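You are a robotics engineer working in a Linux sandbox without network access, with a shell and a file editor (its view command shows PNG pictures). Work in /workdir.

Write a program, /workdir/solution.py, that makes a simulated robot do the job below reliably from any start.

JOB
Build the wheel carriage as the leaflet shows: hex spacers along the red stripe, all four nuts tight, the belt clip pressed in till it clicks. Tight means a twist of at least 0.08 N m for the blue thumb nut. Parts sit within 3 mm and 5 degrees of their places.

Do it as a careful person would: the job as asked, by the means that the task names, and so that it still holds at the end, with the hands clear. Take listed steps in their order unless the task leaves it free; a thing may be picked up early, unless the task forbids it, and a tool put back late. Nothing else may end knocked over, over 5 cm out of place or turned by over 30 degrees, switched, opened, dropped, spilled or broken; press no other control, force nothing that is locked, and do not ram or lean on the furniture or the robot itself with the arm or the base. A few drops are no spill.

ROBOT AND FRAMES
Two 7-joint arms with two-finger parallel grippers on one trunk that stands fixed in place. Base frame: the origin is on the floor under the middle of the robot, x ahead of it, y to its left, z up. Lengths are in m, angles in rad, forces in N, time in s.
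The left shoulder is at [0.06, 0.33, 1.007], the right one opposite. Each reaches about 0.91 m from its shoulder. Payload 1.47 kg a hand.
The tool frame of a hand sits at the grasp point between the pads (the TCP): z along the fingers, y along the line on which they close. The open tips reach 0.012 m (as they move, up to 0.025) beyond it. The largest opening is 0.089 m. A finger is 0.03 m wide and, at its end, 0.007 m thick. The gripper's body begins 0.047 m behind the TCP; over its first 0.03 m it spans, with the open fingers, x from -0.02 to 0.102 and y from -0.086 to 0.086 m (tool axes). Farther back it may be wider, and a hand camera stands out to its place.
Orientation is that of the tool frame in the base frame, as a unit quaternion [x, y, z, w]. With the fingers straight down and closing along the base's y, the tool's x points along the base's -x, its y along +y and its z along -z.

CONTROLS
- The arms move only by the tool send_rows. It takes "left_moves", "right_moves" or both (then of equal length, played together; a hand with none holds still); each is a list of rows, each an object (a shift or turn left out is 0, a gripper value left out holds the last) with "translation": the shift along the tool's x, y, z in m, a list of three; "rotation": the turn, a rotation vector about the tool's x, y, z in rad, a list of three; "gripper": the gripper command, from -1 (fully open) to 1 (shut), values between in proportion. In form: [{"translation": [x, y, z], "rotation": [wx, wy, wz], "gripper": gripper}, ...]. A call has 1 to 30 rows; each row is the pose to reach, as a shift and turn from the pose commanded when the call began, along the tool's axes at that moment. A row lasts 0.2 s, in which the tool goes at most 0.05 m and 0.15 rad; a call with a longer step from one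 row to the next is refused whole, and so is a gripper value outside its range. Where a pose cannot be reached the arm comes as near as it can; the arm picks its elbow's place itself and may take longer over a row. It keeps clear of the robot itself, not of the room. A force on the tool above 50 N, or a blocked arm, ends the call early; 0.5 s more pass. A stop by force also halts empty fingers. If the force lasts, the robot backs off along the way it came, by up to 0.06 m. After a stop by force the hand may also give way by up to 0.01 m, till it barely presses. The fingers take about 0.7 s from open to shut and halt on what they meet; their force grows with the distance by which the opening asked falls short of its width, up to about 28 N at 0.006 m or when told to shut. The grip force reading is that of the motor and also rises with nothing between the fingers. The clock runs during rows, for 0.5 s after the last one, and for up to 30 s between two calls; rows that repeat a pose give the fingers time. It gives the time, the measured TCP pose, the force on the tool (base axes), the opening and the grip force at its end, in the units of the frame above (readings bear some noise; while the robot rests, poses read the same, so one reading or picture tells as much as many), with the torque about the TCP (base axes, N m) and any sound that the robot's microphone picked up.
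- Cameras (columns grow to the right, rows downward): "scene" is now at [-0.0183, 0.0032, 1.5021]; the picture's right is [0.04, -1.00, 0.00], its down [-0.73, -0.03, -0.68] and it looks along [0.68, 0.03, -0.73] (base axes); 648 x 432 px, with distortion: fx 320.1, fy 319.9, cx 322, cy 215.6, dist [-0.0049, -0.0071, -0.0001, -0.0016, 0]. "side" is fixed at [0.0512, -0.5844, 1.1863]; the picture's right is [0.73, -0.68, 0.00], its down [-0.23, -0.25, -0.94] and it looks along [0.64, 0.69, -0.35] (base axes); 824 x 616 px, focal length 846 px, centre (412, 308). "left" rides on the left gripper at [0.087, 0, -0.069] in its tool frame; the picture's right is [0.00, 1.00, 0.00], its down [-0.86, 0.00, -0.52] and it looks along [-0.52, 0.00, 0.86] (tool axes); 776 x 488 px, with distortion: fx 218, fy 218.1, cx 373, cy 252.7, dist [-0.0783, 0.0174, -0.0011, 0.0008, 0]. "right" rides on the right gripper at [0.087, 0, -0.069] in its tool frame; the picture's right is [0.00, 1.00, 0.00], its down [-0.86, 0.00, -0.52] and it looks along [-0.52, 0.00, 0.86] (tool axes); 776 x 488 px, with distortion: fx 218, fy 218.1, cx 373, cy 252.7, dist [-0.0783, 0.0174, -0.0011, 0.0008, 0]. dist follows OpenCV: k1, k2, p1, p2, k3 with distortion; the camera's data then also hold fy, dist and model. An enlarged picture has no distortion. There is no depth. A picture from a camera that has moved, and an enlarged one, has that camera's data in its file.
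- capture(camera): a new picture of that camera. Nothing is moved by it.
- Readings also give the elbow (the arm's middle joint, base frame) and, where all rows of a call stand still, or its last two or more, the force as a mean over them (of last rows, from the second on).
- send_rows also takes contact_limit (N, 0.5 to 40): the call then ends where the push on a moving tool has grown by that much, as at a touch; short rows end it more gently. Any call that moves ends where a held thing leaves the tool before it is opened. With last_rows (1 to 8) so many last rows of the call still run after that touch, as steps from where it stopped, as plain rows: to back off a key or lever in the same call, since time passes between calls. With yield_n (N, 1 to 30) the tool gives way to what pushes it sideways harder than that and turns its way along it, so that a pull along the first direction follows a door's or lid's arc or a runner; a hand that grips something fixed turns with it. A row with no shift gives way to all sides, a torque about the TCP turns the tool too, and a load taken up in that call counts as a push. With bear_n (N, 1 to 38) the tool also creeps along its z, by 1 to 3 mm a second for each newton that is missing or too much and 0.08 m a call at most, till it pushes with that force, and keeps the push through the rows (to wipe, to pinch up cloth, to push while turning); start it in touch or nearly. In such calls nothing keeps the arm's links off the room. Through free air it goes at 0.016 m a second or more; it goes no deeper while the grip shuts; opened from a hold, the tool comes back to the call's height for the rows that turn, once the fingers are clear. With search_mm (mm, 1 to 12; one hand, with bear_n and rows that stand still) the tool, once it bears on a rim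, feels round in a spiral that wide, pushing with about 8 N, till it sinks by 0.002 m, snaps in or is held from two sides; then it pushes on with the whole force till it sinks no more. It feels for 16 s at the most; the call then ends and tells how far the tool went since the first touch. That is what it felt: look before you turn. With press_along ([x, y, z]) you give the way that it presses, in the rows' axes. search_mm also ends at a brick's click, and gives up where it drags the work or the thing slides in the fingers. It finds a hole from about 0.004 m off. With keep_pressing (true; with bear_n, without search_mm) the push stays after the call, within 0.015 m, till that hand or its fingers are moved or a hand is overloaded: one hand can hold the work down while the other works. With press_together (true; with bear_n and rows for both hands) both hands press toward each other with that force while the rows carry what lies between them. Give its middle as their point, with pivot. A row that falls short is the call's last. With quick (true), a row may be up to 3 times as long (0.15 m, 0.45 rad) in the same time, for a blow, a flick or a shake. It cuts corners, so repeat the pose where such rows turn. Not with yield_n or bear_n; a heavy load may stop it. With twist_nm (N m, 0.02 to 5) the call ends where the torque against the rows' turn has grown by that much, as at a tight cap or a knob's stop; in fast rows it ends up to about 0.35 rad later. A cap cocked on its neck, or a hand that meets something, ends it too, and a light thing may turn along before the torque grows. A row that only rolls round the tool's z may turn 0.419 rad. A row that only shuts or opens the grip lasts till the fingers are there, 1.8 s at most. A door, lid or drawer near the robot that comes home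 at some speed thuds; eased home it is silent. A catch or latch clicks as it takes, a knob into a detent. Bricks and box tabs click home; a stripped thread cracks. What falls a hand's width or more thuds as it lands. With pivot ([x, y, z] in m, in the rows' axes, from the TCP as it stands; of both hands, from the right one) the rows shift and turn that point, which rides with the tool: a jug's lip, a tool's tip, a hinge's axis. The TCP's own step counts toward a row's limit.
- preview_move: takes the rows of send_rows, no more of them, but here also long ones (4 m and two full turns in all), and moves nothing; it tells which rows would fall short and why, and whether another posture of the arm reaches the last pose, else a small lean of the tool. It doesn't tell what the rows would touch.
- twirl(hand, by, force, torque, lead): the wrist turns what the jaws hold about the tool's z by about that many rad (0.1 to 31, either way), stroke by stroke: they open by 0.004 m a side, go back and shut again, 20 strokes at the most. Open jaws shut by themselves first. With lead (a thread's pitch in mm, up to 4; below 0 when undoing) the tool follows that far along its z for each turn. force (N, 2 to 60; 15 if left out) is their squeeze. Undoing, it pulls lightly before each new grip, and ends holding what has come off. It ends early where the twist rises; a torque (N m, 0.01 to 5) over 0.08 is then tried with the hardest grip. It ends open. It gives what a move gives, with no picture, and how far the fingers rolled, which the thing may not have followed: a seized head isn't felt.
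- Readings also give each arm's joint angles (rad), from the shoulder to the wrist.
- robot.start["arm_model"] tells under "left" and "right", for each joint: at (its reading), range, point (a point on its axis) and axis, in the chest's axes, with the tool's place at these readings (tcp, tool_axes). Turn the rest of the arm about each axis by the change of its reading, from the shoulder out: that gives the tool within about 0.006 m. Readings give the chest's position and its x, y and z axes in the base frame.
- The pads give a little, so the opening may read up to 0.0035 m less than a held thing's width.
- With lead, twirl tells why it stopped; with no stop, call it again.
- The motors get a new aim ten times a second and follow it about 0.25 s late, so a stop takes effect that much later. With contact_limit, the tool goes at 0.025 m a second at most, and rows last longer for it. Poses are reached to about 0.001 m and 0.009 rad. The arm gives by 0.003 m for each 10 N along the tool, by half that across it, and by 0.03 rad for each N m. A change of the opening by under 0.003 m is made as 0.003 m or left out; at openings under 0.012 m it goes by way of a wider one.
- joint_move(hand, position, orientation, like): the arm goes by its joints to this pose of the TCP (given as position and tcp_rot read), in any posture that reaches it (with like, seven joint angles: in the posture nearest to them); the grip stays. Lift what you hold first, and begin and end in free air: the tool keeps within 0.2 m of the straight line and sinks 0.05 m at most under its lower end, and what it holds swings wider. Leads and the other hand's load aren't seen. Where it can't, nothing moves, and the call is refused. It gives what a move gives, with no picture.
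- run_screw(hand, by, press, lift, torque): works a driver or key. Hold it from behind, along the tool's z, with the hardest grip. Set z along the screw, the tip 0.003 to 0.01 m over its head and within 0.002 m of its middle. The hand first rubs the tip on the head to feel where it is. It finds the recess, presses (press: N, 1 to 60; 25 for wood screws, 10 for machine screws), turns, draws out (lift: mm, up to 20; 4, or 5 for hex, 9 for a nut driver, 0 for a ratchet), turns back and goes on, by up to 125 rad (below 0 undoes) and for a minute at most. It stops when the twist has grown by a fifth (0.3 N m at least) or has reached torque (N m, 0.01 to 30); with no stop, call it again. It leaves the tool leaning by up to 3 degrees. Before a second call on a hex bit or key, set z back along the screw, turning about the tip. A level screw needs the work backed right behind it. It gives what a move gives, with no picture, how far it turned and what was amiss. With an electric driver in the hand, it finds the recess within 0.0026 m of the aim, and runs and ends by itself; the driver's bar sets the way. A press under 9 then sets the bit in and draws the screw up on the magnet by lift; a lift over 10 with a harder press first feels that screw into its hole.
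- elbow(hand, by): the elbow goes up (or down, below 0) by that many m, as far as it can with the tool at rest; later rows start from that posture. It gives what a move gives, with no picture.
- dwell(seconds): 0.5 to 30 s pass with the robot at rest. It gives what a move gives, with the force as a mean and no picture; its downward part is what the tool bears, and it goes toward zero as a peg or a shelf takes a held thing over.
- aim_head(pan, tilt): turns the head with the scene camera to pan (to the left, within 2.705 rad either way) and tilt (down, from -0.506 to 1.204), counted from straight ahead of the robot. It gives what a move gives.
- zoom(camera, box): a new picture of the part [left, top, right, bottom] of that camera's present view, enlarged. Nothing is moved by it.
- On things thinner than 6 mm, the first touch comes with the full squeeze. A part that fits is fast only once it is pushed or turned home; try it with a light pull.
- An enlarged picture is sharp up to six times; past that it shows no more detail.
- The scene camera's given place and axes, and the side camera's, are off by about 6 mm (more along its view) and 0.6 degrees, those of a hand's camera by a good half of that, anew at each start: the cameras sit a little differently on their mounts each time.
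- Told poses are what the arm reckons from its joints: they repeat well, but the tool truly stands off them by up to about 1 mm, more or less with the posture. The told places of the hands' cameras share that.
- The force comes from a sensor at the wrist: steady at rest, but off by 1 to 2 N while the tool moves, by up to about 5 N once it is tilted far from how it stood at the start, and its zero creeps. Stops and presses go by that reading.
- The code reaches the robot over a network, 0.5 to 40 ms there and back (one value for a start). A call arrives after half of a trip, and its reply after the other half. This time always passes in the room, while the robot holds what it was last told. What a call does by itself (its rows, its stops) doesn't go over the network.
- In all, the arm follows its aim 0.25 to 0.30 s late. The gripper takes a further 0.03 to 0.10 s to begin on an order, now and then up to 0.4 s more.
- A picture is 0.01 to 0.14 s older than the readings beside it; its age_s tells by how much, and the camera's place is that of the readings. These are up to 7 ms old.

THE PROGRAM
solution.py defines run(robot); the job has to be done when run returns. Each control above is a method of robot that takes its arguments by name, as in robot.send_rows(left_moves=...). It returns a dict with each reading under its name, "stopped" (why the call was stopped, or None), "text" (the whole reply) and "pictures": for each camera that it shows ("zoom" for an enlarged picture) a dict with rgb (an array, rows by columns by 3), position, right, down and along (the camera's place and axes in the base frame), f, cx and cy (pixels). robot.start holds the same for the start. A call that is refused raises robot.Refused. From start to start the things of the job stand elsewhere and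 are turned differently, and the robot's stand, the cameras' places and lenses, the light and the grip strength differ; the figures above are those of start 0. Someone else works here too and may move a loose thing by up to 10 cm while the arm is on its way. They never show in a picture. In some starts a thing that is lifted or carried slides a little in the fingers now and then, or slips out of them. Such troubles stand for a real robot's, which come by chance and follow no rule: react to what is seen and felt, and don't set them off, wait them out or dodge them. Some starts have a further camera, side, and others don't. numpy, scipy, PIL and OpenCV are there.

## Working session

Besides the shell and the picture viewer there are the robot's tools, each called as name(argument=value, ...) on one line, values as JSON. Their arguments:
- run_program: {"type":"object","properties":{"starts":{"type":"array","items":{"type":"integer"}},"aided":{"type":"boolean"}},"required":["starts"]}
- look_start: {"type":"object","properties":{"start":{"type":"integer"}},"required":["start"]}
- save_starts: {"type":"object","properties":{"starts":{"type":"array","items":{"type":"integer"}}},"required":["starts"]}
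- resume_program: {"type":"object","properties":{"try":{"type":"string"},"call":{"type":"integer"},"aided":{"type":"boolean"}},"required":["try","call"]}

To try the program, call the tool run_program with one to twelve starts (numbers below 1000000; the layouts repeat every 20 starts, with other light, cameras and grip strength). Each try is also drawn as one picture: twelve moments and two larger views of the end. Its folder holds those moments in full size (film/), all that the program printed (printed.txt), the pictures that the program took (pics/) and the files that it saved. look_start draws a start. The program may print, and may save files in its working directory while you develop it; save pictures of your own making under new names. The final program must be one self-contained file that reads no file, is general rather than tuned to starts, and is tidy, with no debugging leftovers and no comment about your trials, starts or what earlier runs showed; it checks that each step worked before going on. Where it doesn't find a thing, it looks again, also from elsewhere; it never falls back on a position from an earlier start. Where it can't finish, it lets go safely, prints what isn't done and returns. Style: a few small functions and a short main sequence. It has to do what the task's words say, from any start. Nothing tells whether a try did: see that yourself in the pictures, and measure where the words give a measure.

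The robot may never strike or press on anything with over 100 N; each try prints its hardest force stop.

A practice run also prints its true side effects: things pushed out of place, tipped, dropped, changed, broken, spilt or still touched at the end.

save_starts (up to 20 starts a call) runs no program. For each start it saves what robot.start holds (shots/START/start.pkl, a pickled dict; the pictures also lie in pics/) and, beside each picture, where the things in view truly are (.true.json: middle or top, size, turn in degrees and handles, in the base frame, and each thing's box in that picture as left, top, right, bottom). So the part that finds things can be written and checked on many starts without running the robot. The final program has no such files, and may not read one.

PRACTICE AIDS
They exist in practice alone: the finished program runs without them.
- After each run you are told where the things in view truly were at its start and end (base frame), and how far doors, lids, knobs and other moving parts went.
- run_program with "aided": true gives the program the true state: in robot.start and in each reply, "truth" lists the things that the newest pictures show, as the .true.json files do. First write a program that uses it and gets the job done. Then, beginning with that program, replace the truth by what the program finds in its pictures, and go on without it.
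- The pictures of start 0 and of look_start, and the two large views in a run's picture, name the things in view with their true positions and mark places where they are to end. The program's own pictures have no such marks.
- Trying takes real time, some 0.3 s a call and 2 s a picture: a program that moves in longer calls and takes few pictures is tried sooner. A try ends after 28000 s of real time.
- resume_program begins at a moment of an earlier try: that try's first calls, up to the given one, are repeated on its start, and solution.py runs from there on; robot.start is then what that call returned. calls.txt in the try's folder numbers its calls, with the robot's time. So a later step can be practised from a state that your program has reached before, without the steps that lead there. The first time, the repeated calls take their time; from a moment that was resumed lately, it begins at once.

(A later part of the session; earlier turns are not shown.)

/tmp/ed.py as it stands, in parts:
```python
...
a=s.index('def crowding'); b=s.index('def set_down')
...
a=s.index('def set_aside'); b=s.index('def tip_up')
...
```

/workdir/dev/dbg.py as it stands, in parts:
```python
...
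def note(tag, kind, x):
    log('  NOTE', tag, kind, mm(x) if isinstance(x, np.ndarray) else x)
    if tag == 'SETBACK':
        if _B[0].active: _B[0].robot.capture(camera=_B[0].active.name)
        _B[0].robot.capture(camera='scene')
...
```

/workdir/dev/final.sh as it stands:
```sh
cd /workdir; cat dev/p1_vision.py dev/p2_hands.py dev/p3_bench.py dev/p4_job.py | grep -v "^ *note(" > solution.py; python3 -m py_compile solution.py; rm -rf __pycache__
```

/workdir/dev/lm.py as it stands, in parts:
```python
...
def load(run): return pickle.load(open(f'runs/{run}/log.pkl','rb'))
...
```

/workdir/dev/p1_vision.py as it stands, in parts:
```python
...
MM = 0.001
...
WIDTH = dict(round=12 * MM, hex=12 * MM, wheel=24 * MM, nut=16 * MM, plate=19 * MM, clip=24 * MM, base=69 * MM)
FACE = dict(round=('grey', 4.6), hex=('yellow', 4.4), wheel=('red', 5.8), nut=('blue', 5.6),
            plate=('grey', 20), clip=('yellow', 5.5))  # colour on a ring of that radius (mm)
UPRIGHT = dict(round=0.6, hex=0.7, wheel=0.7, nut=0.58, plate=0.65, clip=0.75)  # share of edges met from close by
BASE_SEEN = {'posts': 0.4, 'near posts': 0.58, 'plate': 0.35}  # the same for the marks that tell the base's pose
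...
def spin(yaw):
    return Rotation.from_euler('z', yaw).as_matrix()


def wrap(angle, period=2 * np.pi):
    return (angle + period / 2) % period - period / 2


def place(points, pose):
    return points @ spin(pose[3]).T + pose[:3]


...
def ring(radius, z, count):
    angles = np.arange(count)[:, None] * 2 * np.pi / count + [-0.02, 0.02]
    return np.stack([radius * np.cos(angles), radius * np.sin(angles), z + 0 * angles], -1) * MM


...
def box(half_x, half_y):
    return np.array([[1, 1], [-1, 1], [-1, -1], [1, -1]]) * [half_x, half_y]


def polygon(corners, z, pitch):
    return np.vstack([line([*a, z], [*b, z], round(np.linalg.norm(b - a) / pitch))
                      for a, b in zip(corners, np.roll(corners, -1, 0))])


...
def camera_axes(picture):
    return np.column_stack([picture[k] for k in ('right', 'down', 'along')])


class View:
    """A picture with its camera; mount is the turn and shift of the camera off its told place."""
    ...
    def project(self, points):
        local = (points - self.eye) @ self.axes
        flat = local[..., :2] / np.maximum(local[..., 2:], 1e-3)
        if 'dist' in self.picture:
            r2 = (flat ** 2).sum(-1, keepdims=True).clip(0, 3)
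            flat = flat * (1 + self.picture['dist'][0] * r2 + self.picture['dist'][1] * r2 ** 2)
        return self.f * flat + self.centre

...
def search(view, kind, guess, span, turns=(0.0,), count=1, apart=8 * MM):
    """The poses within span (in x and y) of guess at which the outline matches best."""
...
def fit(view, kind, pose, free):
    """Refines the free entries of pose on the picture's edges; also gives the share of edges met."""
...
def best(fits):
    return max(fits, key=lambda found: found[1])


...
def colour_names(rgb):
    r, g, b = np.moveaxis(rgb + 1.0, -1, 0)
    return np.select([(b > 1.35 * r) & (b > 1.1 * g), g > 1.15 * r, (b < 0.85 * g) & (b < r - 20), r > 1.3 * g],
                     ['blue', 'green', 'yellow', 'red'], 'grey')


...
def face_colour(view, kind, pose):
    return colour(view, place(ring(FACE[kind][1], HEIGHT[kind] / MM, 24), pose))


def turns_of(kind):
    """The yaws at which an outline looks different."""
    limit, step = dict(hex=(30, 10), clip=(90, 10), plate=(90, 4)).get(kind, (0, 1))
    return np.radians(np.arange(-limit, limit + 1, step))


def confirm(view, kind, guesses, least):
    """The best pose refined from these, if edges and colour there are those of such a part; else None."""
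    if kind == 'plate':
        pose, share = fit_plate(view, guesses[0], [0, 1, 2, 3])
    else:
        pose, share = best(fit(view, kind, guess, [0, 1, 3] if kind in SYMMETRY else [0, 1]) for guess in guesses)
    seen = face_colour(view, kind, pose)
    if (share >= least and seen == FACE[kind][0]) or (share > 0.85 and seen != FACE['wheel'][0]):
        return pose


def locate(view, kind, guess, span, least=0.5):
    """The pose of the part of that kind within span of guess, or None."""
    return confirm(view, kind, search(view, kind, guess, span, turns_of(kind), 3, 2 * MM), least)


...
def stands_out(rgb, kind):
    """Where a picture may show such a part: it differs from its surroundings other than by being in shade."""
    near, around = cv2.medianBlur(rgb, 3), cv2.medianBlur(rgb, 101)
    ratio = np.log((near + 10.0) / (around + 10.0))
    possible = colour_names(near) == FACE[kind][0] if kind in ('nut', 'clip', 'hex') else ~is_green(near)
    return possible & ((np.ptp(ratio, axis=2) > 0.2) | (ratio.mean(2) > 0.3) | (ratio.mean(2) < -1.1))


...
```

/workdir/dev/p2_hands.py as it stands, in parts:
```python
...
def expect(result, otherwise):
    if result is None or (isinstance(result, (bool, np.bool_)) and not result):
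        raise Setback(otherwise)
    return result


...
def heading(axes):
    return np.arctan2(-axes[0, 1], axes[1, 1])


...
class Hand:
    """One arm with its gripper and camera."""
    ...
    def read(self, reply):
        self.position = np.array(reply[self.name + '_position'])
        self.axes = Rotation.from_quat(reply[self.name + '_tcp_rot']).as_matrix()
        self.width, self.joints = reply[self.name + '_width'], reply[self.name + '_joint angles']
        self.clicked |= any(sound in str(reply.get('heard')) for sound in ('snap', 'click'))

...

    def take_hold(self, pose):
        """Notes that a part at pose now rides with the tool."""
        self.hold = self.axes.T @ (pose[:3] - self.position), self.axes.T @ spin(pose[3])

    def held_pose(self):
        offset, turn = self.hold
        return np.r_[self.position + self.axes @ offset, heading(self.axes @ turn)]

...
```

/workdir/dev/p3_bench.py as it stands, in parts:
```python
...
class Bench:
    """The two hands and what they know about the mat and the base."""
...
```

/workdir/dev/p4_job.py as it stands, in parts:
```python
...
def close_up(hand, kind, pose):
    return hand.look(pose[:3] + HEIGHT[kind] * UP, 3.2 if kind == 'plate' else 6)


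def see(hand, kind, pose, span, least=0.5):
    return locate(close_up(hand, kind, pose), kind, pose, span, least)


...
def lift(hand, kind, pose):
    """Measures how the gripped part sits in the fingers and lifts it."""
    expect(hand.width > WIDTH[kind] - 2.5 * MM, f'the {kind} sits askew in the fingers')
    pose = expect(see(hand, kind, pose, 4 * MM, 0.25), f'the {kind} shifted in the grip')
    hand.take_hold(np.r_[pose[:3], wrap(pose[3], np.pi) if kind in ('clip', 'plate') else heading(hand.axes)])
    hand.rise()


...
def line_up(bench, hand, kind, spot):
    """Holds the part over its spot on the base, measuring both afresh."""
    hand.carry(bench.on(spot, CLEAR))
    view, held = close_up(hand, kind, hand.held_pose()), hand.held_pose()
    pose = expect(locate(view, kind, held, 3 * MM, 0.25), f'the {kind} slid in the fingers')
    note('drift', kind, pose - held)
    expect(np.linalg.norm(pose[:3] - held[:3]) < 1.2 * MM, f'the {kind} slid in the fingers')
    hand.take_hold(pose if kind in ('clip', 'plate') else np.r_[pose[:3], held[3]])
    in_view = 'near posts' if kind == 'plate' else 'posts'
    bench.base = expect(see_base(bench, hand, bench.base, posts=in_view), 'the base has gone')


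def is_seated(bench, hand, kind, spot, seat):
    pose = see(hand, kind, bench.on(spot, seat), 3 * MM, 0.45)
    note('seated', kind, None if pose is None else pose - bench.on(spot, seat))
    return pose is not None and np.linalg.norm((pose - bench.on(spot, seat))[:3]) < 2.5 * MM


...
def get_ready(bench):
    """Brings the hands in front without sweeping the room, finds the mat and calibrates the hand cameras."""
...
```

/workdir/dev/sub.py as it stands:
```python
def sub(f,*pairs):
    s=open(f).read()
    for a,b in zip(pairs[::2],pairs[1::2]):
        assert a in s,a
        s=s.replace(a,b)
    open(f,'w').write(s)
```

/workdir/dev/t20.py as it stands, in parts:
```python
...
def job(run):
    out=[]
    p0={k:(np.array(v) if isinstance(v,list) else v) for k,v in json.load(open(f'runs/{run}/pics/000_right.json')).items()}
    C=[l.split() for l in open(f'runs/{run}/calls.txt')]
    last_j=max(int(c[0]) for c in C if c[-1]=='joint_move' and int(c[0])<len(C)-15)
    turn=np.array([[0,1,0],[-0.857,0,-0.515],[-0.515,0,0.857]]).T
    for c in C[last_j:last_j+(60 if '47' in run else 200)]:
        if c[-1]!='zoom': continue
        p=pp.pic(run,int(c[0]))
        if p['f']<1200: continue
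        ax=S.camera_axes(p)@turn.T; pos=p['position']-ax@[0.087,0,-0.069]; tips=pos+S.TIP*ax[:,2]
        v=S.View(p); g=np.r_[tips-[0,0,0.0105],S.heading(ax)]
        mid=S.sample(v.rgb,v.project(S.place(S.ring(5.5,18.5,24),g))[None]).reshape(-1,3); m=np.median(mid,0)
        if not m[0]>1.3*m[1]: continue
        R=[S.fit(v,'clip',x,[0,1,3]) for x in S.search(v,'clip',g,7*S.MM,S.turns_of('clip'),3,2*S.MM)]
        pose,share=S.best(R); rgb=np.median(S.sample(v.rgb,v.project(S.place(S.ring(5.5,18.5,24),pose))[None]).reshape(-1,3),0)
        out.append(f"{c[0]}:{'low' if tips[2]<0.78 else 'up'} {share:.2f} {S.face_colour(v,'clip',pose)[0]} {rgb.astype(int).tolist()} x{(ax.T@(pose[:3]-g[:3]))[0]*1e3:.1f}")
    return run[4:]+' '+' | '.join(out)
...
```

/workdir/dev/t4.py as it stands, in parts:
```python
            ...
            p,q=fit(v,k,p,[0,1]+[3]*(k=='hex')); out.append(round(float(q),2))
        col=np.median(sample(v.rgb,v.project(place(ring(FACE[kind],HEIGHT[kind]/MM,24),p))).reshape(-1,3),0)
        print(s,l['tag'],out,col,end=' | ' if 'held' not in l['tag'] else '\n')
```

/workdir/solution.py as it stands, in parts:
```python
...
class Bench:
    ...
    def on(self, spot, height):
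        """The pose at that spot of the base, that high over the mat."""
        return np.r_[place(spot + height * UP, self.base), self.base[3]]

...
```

```bash
cd /workdir; sed -i 's/))\[None\]).reshape/))).reshape/g' dev/t20.py; python3 dev/t20.py; rm -rf __pycache__
```

```text
start30 569:low 0.41 y [57, 33, 24] x4.1 | 572:up 0.40 y [69, 38, 28] x3.7
start31 
start32 561:low 0.45 y [66, 38, 29] x1.5 | 564:up 0.45 y [73, 43, 32] x1.4
start33 
start35 
start36 592:low 0.79 y [72, 40, 28] x4.0 | 595:up 0.83 y [66, 39, 28] x4.0
start37 714:low 0.50 y [49, 31, 25] x5.8 | 717:up 0.41 y [56, 33, 26] x6.0
start38 579:low 0.66 y [57, 33, 24] x-0.8 | 582:up 0.67 y [55, 34, 25] x-0.9 | 605:low 0.62 y [55, 33, 25] x-4.7 | 608:up 0.55 y [51, 32, 26] x-4.7
start39 657:low 0.43 y [66, 37, 26] x1.5 | 660:up 0.45 y [68, 39, 28] x1.7
start40 
start41 621:low 0.69 y [70, 45, 38] x2.7 | 624:up 0.53 y [79, 49, 38] x2.7 | 647:low 0.78 y [74, 46, 36] x2.5 | 650:up 0.45 y [92, 58, 43] x2.0
start42 
start43 
start44 
start45 
start46 
start47 564:low 0.78 y [65, 40, 31] x4.4 | 567:up 0.86 y [61, 37, 30] x4.5 | 590:low 0.71 r [55, 36, 31] x-0.3 | 614:low 0.69 r [57, 37, 32] x-0.7
start48 583:low 0.76 y [66, 37, 27] x0.5 | 586:up 0.71 y [59, 35, 26] x0.6
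start49 701:low 0.59 y [70, 36, 23] x2.4 | 704:up 0.69 y [70, 36, 24] x2.5 | 727:low 0.72 y [67, 36, 23] x-1.9 | 730:up 0.71 y [59, 32, 21] x-1.8
start50 557:low 0.43 y [85, 46, 32] x3.3 | 560:up 0.43 y [79, 42, 30] x3.4
start51 624:low 0.52 y [80, 45, 31] x5.2 | 627:up 0.67 y [71, 39, 28] x2.8 | 650:low 0.64 y [80, 43, 29] x0.1 | 653:up 0.53 y [78, 42, 30] x0.1
start54 
```

```bash
cd /workdir; cat > dev/t21.py <<'P'
import sys,json,cv2,glob; sys.path.insert(0,'dev'); sys.path.insert(0,'.')
import numpy as np, solution as S, pp, lm
np.set_printoptions(suppress=True,linewidth=200)
turn=np.array([[0,1,0],[-0.857,0,-0.515],[-0.515,0,0.857]]).T
def guess(p):
    ax=S.camera_axes(p)@turn.T; pos=p['position']-ax@[0.087,0,-0.069]; tips=pos+S.TIP*ax[:,2]
    return np.r_[tips-[0,0,0.0105],S.heading(ax)],ax
if __name__=='__main__':
  ims=[]
  for run,n in [('033_start51',624),('033_start51',627),('033_start41',621),('033_start41',624),('032_start30',569),('033_start50',560)]:
    p=pp.pic(run,n); v=S.View(p); g,ax=guess(p)
    R=[S.fit(v,'clip',x,[0,1,3]) for x in S.search(v,'clip',g,7*S.MM,S.turns_of('clip'),3,2*S.MM)]
    print(run,n,[(round((ax.T@(a[:3]-g[:3]))[0]*1e3,1),round(b,2)) for a,b in R])
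    pose,share=S.best(R); im=np.uint8(np.clip(255*(p['rgb']/255.)**0.55,0,255))
    E=np.vstack([S.polygon(S.box(6.9,12),18.5,1.3),S.polygon(S.box(7,12),5,1.3),S.polygon(S.box(4,7),0,1.3)])
    for q in v.project(S.place(E.mean(1),pose)): cv2.circle(im,tuple(np.int32(q).tolist()),1,(0,255,255),-1)
    c=np.int32(v.project(pose[:3]+[0,0,.01])); ims.append(cv2.resize(im[max(c[1]-140,0):c[1]+140,c[0]-190:c[0]+190],None,fx=1.2,fy=1.2))
  lm.put(ims,3)
P
python3 dev/t21.py; rm -rf __pycache__
```

```text
033_start51 624 [(np.float64(-0.1), np.float64(0.5)), (np.float64(5.2), np.float64(0.52)), (np.float64(-0.1), np.float64(0.43))]
033_start51 627 [(np.float64(2.8), np.float64(0.67)), (np.float64(2.8), np.float64(0.57)), (np.float64(2.8), np.float64(0.53))]
033_start41 621 [(np.float64(2.7), np.float64(0.69)), (np.float64(2.6), np.float64(0.52)), (np.float64(2.6), np.float64(0.55))]
033_start41 624 [(np.float64(2.7), np.float64(0.53)), (np.float64(2.6), np.float64(0.53)), (np.float64(2.6), np.float64(0.38))]
032_start30 569 [(np.float64(4.1), np.float64(0.41)), (np.float64(4.2), np.float64(0.41)), (np.float64(-4.5), np.float64(0.38))]
033_start50 560 [(np.float64(3.4), np.float64(0.4)), (np.float64(3.4), np.float64(0.43)), (np.float64(-5.2), np.float64(0.34))]
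```

View /workdir/dev/m.png

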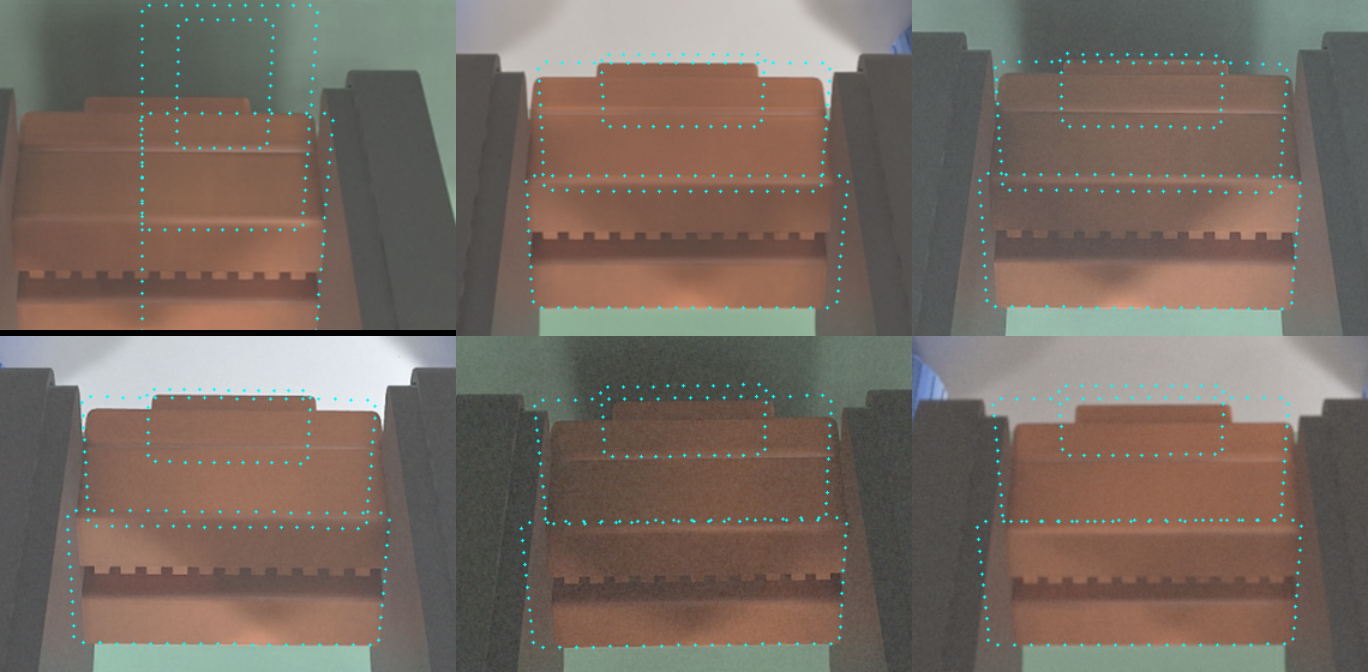

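```bash
cd /workdir; cat > dev/t22.py <<'P'
import sys,json,cv2,glob,pickle; sys.path.insert(0,'dev'); sys.path.insert(0,'.')
import numpy as np, solution as S, pp
from multiprocessing import Pool
from types import SimpleNamespace as N
def sp(run,n):
    p={k:(np.array(v) if isinstance(v,list) else v) for k,v in json.load(open(f'runs/{run}/pics/000_{n}.json')).items()}
    p['rgb']=np.ascontiguousarray(cv2.imread(f'runs/{run}/pics/000_{n}.png')[...,::-1]); return p
def job(run):
    Z=iter([int(l.split()[0]) for l in open(f'runs/{run}/calls.txt') if l.split()[-1]=='zoom'])
    st={'chest position':[0,0,1.007],'pictures':{n:sp(run,n) for n in ('scene','left','right')}}
    for n in ('left','right'): st.update({n+'_position':[0,0,1.],n+'_tcp_rot':[0,1,0,0],n+'_width':.08,n+'_joint angles':[0]*7})
    S.Hand.move=S.Hand.raise_elbow=S.Bench.hover=lambda *a,**k:True
    S.Hand.look=lambda h,*a: S.View(pp.pic(run,next(Z)),h.mount)
    b=S.Bench(N(start=st)); S.get_ready(b)
    return run,[(h.mount,h.floor) for h in b.hands]
if __name__=='__main__':
    with Pool(4) as P: M=dict(P.map(job,[r.split('/')[1] for r in sorted(glob.glob('runs/03[23]_*'))]))
    pickle.dump(M,open('dev/mounts.pkl','wb')); print([round(m[1][1]*1e3,1) for m in M.values()])
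P
time python3 dev/t22.py; cat > dev/t23.py <<'P'
import sys,json,cv2,glob,pickle; sys.path.insert(0,'dev'); sys.path.insert(0,'.')
import numpy as np, solution as S, pp
from multiprocessing import Pool
np.set_printoptions(suppress=True,linewidth=200,precision=1)
M=pickle.load(open('dev/mounts.pkl','rb'))
turn=np.array([[0,1,0],[-0.857,0,-0.515],[-0.515,0,0.857]]).T
def tool(p):
    ax=S.camera_axes(p)@turn.T; return p['position']-ax@[0.087,0,-0.069],ax
def cases(run):
    C=[l.split() for l in open(f'runs/{run}/calls.txt')]; T=''.join(c[-1][0] for c in C)
    j=max(int(c[0]) for c in C if c[-1]=='joint_move' and int(c[0])<len(C)-15)
    import re
    for m in re.finditer('(?=szzsssz)',T):
        i=m.start()+1
        if i<j: continue
        yield i+1,i+6,(i+9 if T[i+6:i+9]=='ssz' else None)
def job(run):
    mount,floor=M[run][1]; out=[]
    for a,b,c in cases(run):
        pa,pb=pp.pic(run,a),pp.pic(run,b); pos,ax=tool(pb)
        g=np.r_[(pos+S.TIP*ax[:,2])[:2],floor,S.heading(ax)]
        pose=S.locate(S.View(pa,mount),'clip',g,15*S.MM,0.7)
        if pose is None: out.append(f'{a}: none'); continue
        s=f'{run[9:]} {a}'
        for name,f in FUN:
            p1=f(S.View(pb,mount),pose,4*S.MM)
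            if p1 is None: s+=f' | {name} NONE'; continue
            d=lambda x,y: np.r_[(x-y)[:2]*1e3,S.wrap(x[3]-y[3],np.pi)*57.3]
            s+=f' | {name} {d(p1,pose)} off {(ax.T@(p1[:3]-pos))[1]*1e3:.1f} {S.wrap(p1[3]-g[3],np.pi)*57.3:.1f}'
            if c:
                pc=pp.pic(run,c); pos2,ax2=tool(pc); held=np.r_[pos2+ax2@ax.T@(p1[:3]-pos),S.heading(ax2@ax.T@S.spin(p1[3]))]
                p2=f(S.View(pc,mount),held,3*S.MM); s+=' NONE' if p2 is None else f' {d(p2,held)}'
        out.append(s)
    return '\n'.join(out)
def old(v,g,span): return S.locate(v,'clip',g,span,0.25)
def new(v,g,span):
    p,q=S.best(S.fit(v,'clip',x,[0,1,3]) for x in [g]+S.search(v,'clip',g,span,np.radians([-4,0,4]),2,2*S.MM))
    return p if q>=0.25 else None
FUN=[('old',old),('new',new)]
if __name__=='__main__':
    with Pool(4) as P: print('\n'.join(P.map(job,[r for r in M if r[-2:] not in ('29','34')])))
P
python3 dev/t23.py; rm -rf __pycache__
```

```text
[np.float64(747.2), np.float64(746.1), np.float64(748.1), np.float64(747.4), np.float64(748.1), np.float64(747.3), np.float64(747.6), np.float64(747.6), np.float64(747.4), np.float64(746.9), np.float64(748.3), np.float64(748.2), np.float64(747.8), np.float64(748.8), np.float64(747.1), np.float64(746.9), np.float64(748.0), np.float64(748.0), np.float64(747.7), np.float64(747.9), np.float64(747.2), np.float64(747.8), np.float64(748.0), np.float64(748.8)]
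30 564 | old [-0.2 -0.8 -0.1] off 0.3 0.1 [ 0.4 -0.6  0.1] | new [-0.2 -0.8 -0.1] off 0.3 0.1 [ 0.4 -0.6  0.1]
31 587 | old [ 0.4 -0.2 -0.4] off 0.1 -0.1 [-0.   0.5  0.5] | new [ 0.4 -0.2 -0.4] off 0.1 -0.1 [-0.   0.5  0.5]
32 556 | old [-0.1  0.4 -0. ] off 0.5 0.1 [ 0.2  0.  -0.1] | new [-0.5 -0.2  0.2] off -0.2 0.3 [-0.   0.  -0.3]
33 554 | old [-0.2  0.2 -0.7] off 0.5 -0.4 [0.7 0.  0.5] | new [-0.2  0.2 -0.1] off 0.5 0.2 [0.2 0.  0.2]
35 573 | old [ 0.4  0.5 -0.5] off 0.2 -0.6 [-0.   0.6  0.3] | new [ 0.4  0.5 -0.5] off 0.2 -0.6 [-0.   0.6  0.3]
36 561 | old [ 0.3  0.3 -0. ] off 0.5 0.0 [-3.2  0.7  0.2] | new [ 0.3  0.3 -0. ] off 0.5 0.0 [-3.2  0.7  0.2]
36 587 | old [ 0.6  0.6 -0. ] off 0.1 -0.3 [0.5 0.4 0.1] | new [ 0.6  0.6 -0. ] off 0.1 -0.3 [0.5 0.4 0.1]
37 659 | old [ 0.8 -0.4  0.3] off 0.7 0.1 | new [ 0.8 -0.4  0.3] off 0.7 0.1
37 709 | old [ 0.4 -0.2 -0.2] off 0.2 -0.0 [-0.1  0.3 -0.2] | new [ 0.4 -0.2 -0.3] off 0.2 -0.1 [-0.1 -0.  -0.2]
38 574 | old [-0.3 -0.7  0.1] off -0.1 0.1 [ 0.8  2.9 -0.4] | new [-0.3 -0.7  0.1] off -0.1 0.1 [ 0.6  0.5 -0.4]
38 600 | old [ 0.1 -0.6 -0.3] off -0.1 -0.1 [ 0.   0.5 -0.1] | new [ 0.1 -0.6 -0.3] off -0.1 -0.1 [ 0.   0.5 -0.1]
39 603 | old [0.4 0.2 0.3] off 0.3 0.4 | new [0.4 0.2 0.3] off 0.4 0.4
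39 652 | old [-0.1 -0.5 -0. ] off -0.1 0.2 [0.5 0.6 0. ] | new [-0.1  0.1  0.1] off 0.5 0.2 [ 0.   0.1 -0.1]
40 605 | old [-0.1  0.3  0.2] off -0.3 -0.2 [-0.1  0.7  0. ] | new [-0.1  0.3  0.2] off -0.3 -0.2 [-0.1  0.7  0. ]
41 590 | old [-0.3  3.4  0.1] off 2.8 -0.2 [ 0.5 -2.5 -0.1] | new [ 0.2  0.2 -0. ] off -0.3 -0.3 [-0.2  0.7 -0.1]
41 616 | old [-0.2  1.3 -0.5] off -0.1 -0.6 [-0.  -2.5 -0.7] | new [-0.2  1.3 -0.5] off -0.1 -0.6 [ 0.1 -0.1 -0.7]
41 642 | old [ 0.1  0.8 -0.6] off -0.2 -0.6 [0.4 0.6 0.3] | new [ 0.1  0.8 -0.6] off -0.2 -0.6 [ 0.4 -0.   0.1]
42 589 | old [ 0.8  0.4 -0. ] off 0.3 0.0 [-0.   0.3  0. ] | new [ 0.8  0.4 -0. ] off 0.3 0.0 [-0.   0.3  0. ]
43 600 | old [ 0.4 -0.5  0. ] off 0.5 0.1 [0.3 0.  0.4] | new [ 0.4 -0.5  0. ] off 0.5 0.1 [0.3 0.  0.4]
44 560 | old [-0.2  1.1 -0.5] off 0.1 -0.2 [ 0.2 -0.   0. ] | new [-0.2  1.1 -0.5] off 0.1 -0.2 [ 0.2 -0.   0. ]
45 592 | old [0.5 0.8 0.6] off 0.4 0.6 [-0.1  0.  -0.3] | new [0.5 0.8 0.6] off 0.4 0.6 [-0.1  0.  -0.3]
46 551 | old [ 0.3  1.2 -0.7] off 0.4 -0.3 [-0.  -0.   0.2] | new [ 0.3  1.2 -0.7] off 0.4 -0.3 [-0.  -0.   0.2]
47 559 | old [ 0.1 -3.2 -0.3] off -1.6 -0.4 [1.1 1.4 1. ] | new [ 0.1 -3.2 -0.3] off -1.6 -0.4 [1.1 1.4 1. ]
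47 585 | old NONE | new [-0.2 -1.2 -0.4] off -0.1 -0.0
47 609 | old NONE | new [ 0.5 -0.6 -0.7] off -0.2 -0.7
47 633 | old NONE | new [-0.1 -0.5 -0.2] off -0.0 -0.2
47 657 | old NONE | new [ 0.1 -0.  -0.1] off 0.3 0.2
47 681 | old NONE | new [-0.3 -0.5 -0. ] off -0.2 0.1
47 705 | old NONE | new [ 0.1  0.1 -0. ] off 0.4 -0.0
47 729 | old [-0.  -0.5  0.1] off -0.2 -0.2 NONE | new [-0.  -0.5  0.1] off -0.2 -0.2 [-0.  0.  0.]
47 755 | old NONE | new [-0.2 -0.7 -0.1] off -0.1 -0.2
47 779 | old NONE | new [-0.2 -0.9  0.8] off -0.1 0.4
48 578 | old [-0.  0. -0.] off -0.3 0.2 [ 0.5 -0.1  0.6] | new [-0.  0.  0.] off -0.3 0.2 [ 0.5 -0.1  0.6]
49 696 | old [0.8 2.3 0.1] off 2.4 -0.1 [-0.2 -2.   0.1] | new [ 0.6 -1.7  0.2] off -1.7 -0.0 [-0.1  2.1  0. ]
49 722 | old [0.5 1.2 1.3] off 0.3 1.0 [-0.1 -0.1 -0.6] | new [0.5 1.2 1.3] off 0.3 1.0 [-0.1 -0.1 -0.6]
50 552 | old [ 1.   0.3 -0.4] off -0.1 -0.4 [-0.   0.4  0.3] | new [ 1.   0.3 -0.4] off -0.1 -0.4 [-0.1 -0.2  0.3]
51 593 | old [ 0.2 -1.   0.4] off -1.2 0.3 [ 0.4  1.6 -0.3] | new [-0.4  0.   0.2] off -0.2 0.1 [ 0.9  0.5 -0.1]
51 619 | old [0.4 0.6 0. ] off -0.2 -0.1 [-2.9 -0.1 -0.2] | new [0.4 0.6 0. ] off -0.2 -0.1 [-2.9 -0.1 -0.2]
51 645 | old [0.2 0.1 0. ] off -0.1 0.1 [0.  0.5 0.1] | new [0.2 0.1 0.1] off -0.1 0.1 [ 0.3 -0.1  0.4]
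54 568 | old [ 0.2  1.  -0.1] off -0.1 -0.1 [ 0.7 -0.1  0.1] | new [ 0.2  1.  -0.1] off -0.1 -0.1 [ 0.7 -0.1  0.2]
real	3m15.571s
user	5m44.315s
sys	0m41.109s
```

```bash
cd /workdir; python3 - <<'P'
import sys; sys.path.insert(0,'dev')
from sub import sub
sub('dev/p1_vision.py','''FACE = dict(round=('grey', 4.6), hex=('yellow', 4.4), wheel=('red', 5.8), nut=('blue', 5.6),
            plate=('grey', 20), clip=('yellow', 5.5))  # colour on a ring of that radius (mm)
''','''COLOURS = dict(round=['grey'], hex=['yellow'], wheel=['red'], nut=['blue'], plate=['grey'], clip=['yellow', 'red'])
FACE = dict(round=4.6, hex=4.4, wheel=5.8, nut=5.6, plate=20, clip=5.5)  # radius (mm) at which the top has that colour
''','ring(FACE[kind][1],','ring(FACE[kind],',
"if (share >= least and seen == FACE[kind][0]) or (share > 0.85 and seen != FACE['wheel'][0]):","if (share >= least and seen in COLOURS[kind]) or (share > 0.85 and seen not in COLOURS['wheel']):",
"colour_names(near) == FACE[kind][0] if kind","np.isin(colour_names(near), COLOURS[kind]) if kind")
sub('dev/p2_hands.py','''    def take_hold(self, pose):''','''    def centred(self, pose):
        """The pose of an oblong part once the shut fingers have centred and squared it."""
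        across = self.axes[:, 1]
        return np.r_[pose[:3] - across * (across @ (pose[:3] - self.position)),
                     pose[3] + wrap(heading(self.axes) - pose[3], np.pi)]

    def take_hold(self, pose):''')
sub('dev/p4_job.py','''def see(hand, kind, pose, span, least=0.5):
    return locate(close_up(hand, kind, pose), kind, pose, span, least)
''','''def see_held(hand, kind, guess, span):
    """The pose of the part in the shut fingers, or None. They hide the clip's ends, but they also centre it."""
    view = close_up(hand, kind, guess)
    if kind != 'clip':
        return locate(view, kind, guess, span, 0.25)
    guess = hand.centred(guess)
    starts = [guess, *search(view, kind, guess, span, count=3, apart=2 * MM)]
    pose, share = best(fit(view, kind, hand.centred(start), [0, 1]) for start in starts)
    return hand.centred(pose) if share > 0.25 else None
''',"see(hand, kind, pose, 4 * MM, 0.25)","see_held(hand, kind, pose, 4 * MM)",
'''    view, held = close_up(hand, kind, hand.held_pose()), hand.held_pose()
    pose = expect(locate(view, kind, held, 3 * MM, 0.25), f'the {kind} slid in the fingers')
''','''    pose = expect(see_held(hand, kind, hand.held_pose(), 3 * MM), f'the {kind} slid in the fingers')
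    held = hand.held_pose()
''','''    pose = see(hand, kind, bench.on(spot, seat), 3 * MM, 0.45)
    note('seated', kind, None if pose is None else pose - bench.on(spot, seat))
    return pose is not None and np.linalg.norm((pose - bench.on(spot, seat))[:3]) < 2.5 * MM
''','''    goal = bench.on(spot, seat)
    pose = locate(close_up(hand, kind, goal), kind, goal, 3 * MM, 0.45)
    note('seated', kind, None if pose is None else pose - goal)
    return pose is not None and np.linalg.norm((pose - goal)[:3]) < 2.5 * MM
''')
P
sh dev/final.sh; grep -n "FACE\|[^_]see(" solution.py | cut -c1-140; awk 'length>120 {print FNR}' solution.py; python3 - <<'P'
s=open('/workdir/dev/t23.py').read()
s=s.replace("FUN=[('old',old),('new',new)]","""def new(v,g,span):
    h=S.Hand.__new__(S.Hand); h.position,h.axes=tool(v.picture); h.look=lambda *a: v
    return S.see_held(h,'clip',g,span)
FUN=[('new',new)]""").replace("off {(ax.T@(p1[:3]-pos))[1]*1e3:.1f} {S.wrap(p1[3]-g[3],np.pi)*57.3:.1f}","").replace("'\\n'.join(out)","' ; '.join(out)")
open('/workdir/dev/t23.py','w').write(s)
P
python3 dev/t23.py; rm -rf __pycache__
```

```text
23:FACE = dict(round=4.6, hex=4.4, wheel=5.8, nut=5.6, plate=20, clip=5.5)  # radius (mm) at which the top has that colour
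271:    return colour(view, place(ring(FACE[kind], HEIGHT[kind] / MM, 24), pose))
30 564 | new [-0.2 -1.1 -0.3]  [ 0.5 -0.   0. ]
31 587 | new [ 0.4 -0.3 -0.3]  [-0.  0.  0.]
32 556 | new [-0.6 -0.1 -0.1]  [ 0.1 -0.  -0. ]
33 554 | new [ 0.1 -0.3 -0.2]  [ 0.2 -0.  -0. ]
35 573 | new [0.4 0.3 0.1]  [-0.1  0.   0. ]
36 561 | new [ 0.3 -0.1 -0. ]  [-3.2  0.3  0. ] ; 36 587 | new [0.6 0.6 0.2]  [ 0.1 -0.   0. ]
37 659 | new [ 1.1 -1.   0.2]  ; 37 709 | new [ 0.4 -0.4 -0.2]  [-0.1  0.  -0. ]
38 574 | new [-0.2 -0.7 -0. ]  [ 0.4 -0.  -0. ] ; 38 600 | new [ 0.1 -0.5 -0.2]  [0. 0. 0.]
39 603 | new [ 0.5 -0.1 -0.1]  ; 39 652 | new [-0.1 -0.4 -0.2]  [-0.  0.  0.]
40 605 | new [-0.2  0.7  0.4]  [-0.2  0.   0. ]
41 590 | new [-0.3  0.5  0.2]  [ 0.1 -0.  -0. ] ; 41 616 | new [-0.1  1.4  0.1]  [-0.2  0.  -0. ] ; 41 642 | new [0.2 1.  0. ]  [ 0.4 -0.   0. ]
42 589 | new [ 0.8  0.1 -0.1]  [-0.  0. -0.]
43 600 | new [ 0.4 -1.  -0.1]  [ 0.4 -0.  -0. ]
44 560 | new [-0.2  1.  -0.3]  [ 0.1 -0.  -0. ]
45 592 | new [ 0.1  0.4 -0. ]  [ 0.3 -0.  -0. ]
46 551 | new [-0.2  0.8 -0.4]  [ 0.1  0.  -0. ]
47 559 | new [ 0.6 -1.7  0.1]  [ 0.3 -0.   0. ] ; 47 585 | new [-0.2 -1.1 -0.3]  ; 47 609 | new [ 0.6 -0.4  0. ]  ; 47 633 | new [-0.1 -0.5 -0.1]  ; 47 657 | new [ 0.2 -0.3 -0.2]  ; 47 681 | new [-0.3 -0.3 -0.2]  ; 47 705 | new [ 0.1 -0.3  0. ]  ; 47 729 | new [-0.  -0.3  0.3]  [-0.  0.  0.] ; 47 755 | new [-0.2 -0.6  0. ]  ; 47 779 | new [-0.2 -0.7  0.4] 
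48 578 | new [ 0.   0.3 -0.2]  [ 0. -0.  0.]
49 696 | new [ 0.7 -0.1  0.2]  [-0.1  0.  -0. ] ; 49 722 | new [0.3 0.9 0.3]  [ 0.1 -0.   0. ]
50 552 | new [ 0.9  0.4 -0. ]  [-0. -0.  0.]
51 593 | new [0.3 0.1 0.1]  [ 0.1 -0.   0. ] ; 51 619 | new [0.4 0.8 0.2]  NONE ; 51 645 | new [ 0.4  0.1 -0.1]  [ 0.1 -0.  -0. ]
54 568 | new [ 0.2  1.1 -0.1]  [ 0.8 -0.1 -0. ]
```

```bash
cd /workdir; wc solution.py; ls runs | tail -20; python3 -c "import ast;ast.parse(open('solution.py').read())"; cp solution.py /tmp/sol_034.py
```

```text
 1217  7790 59600 solution.py
032_start33
032_start34
032_start35
032_start36
032_start37
032_start38
032_start39
032_start40
033_start41
033_start42
033_start43
033_start44
033_start45
033_start46
033_start47
033_start48
033_start49
033_start50
033_start51
033_start54
```

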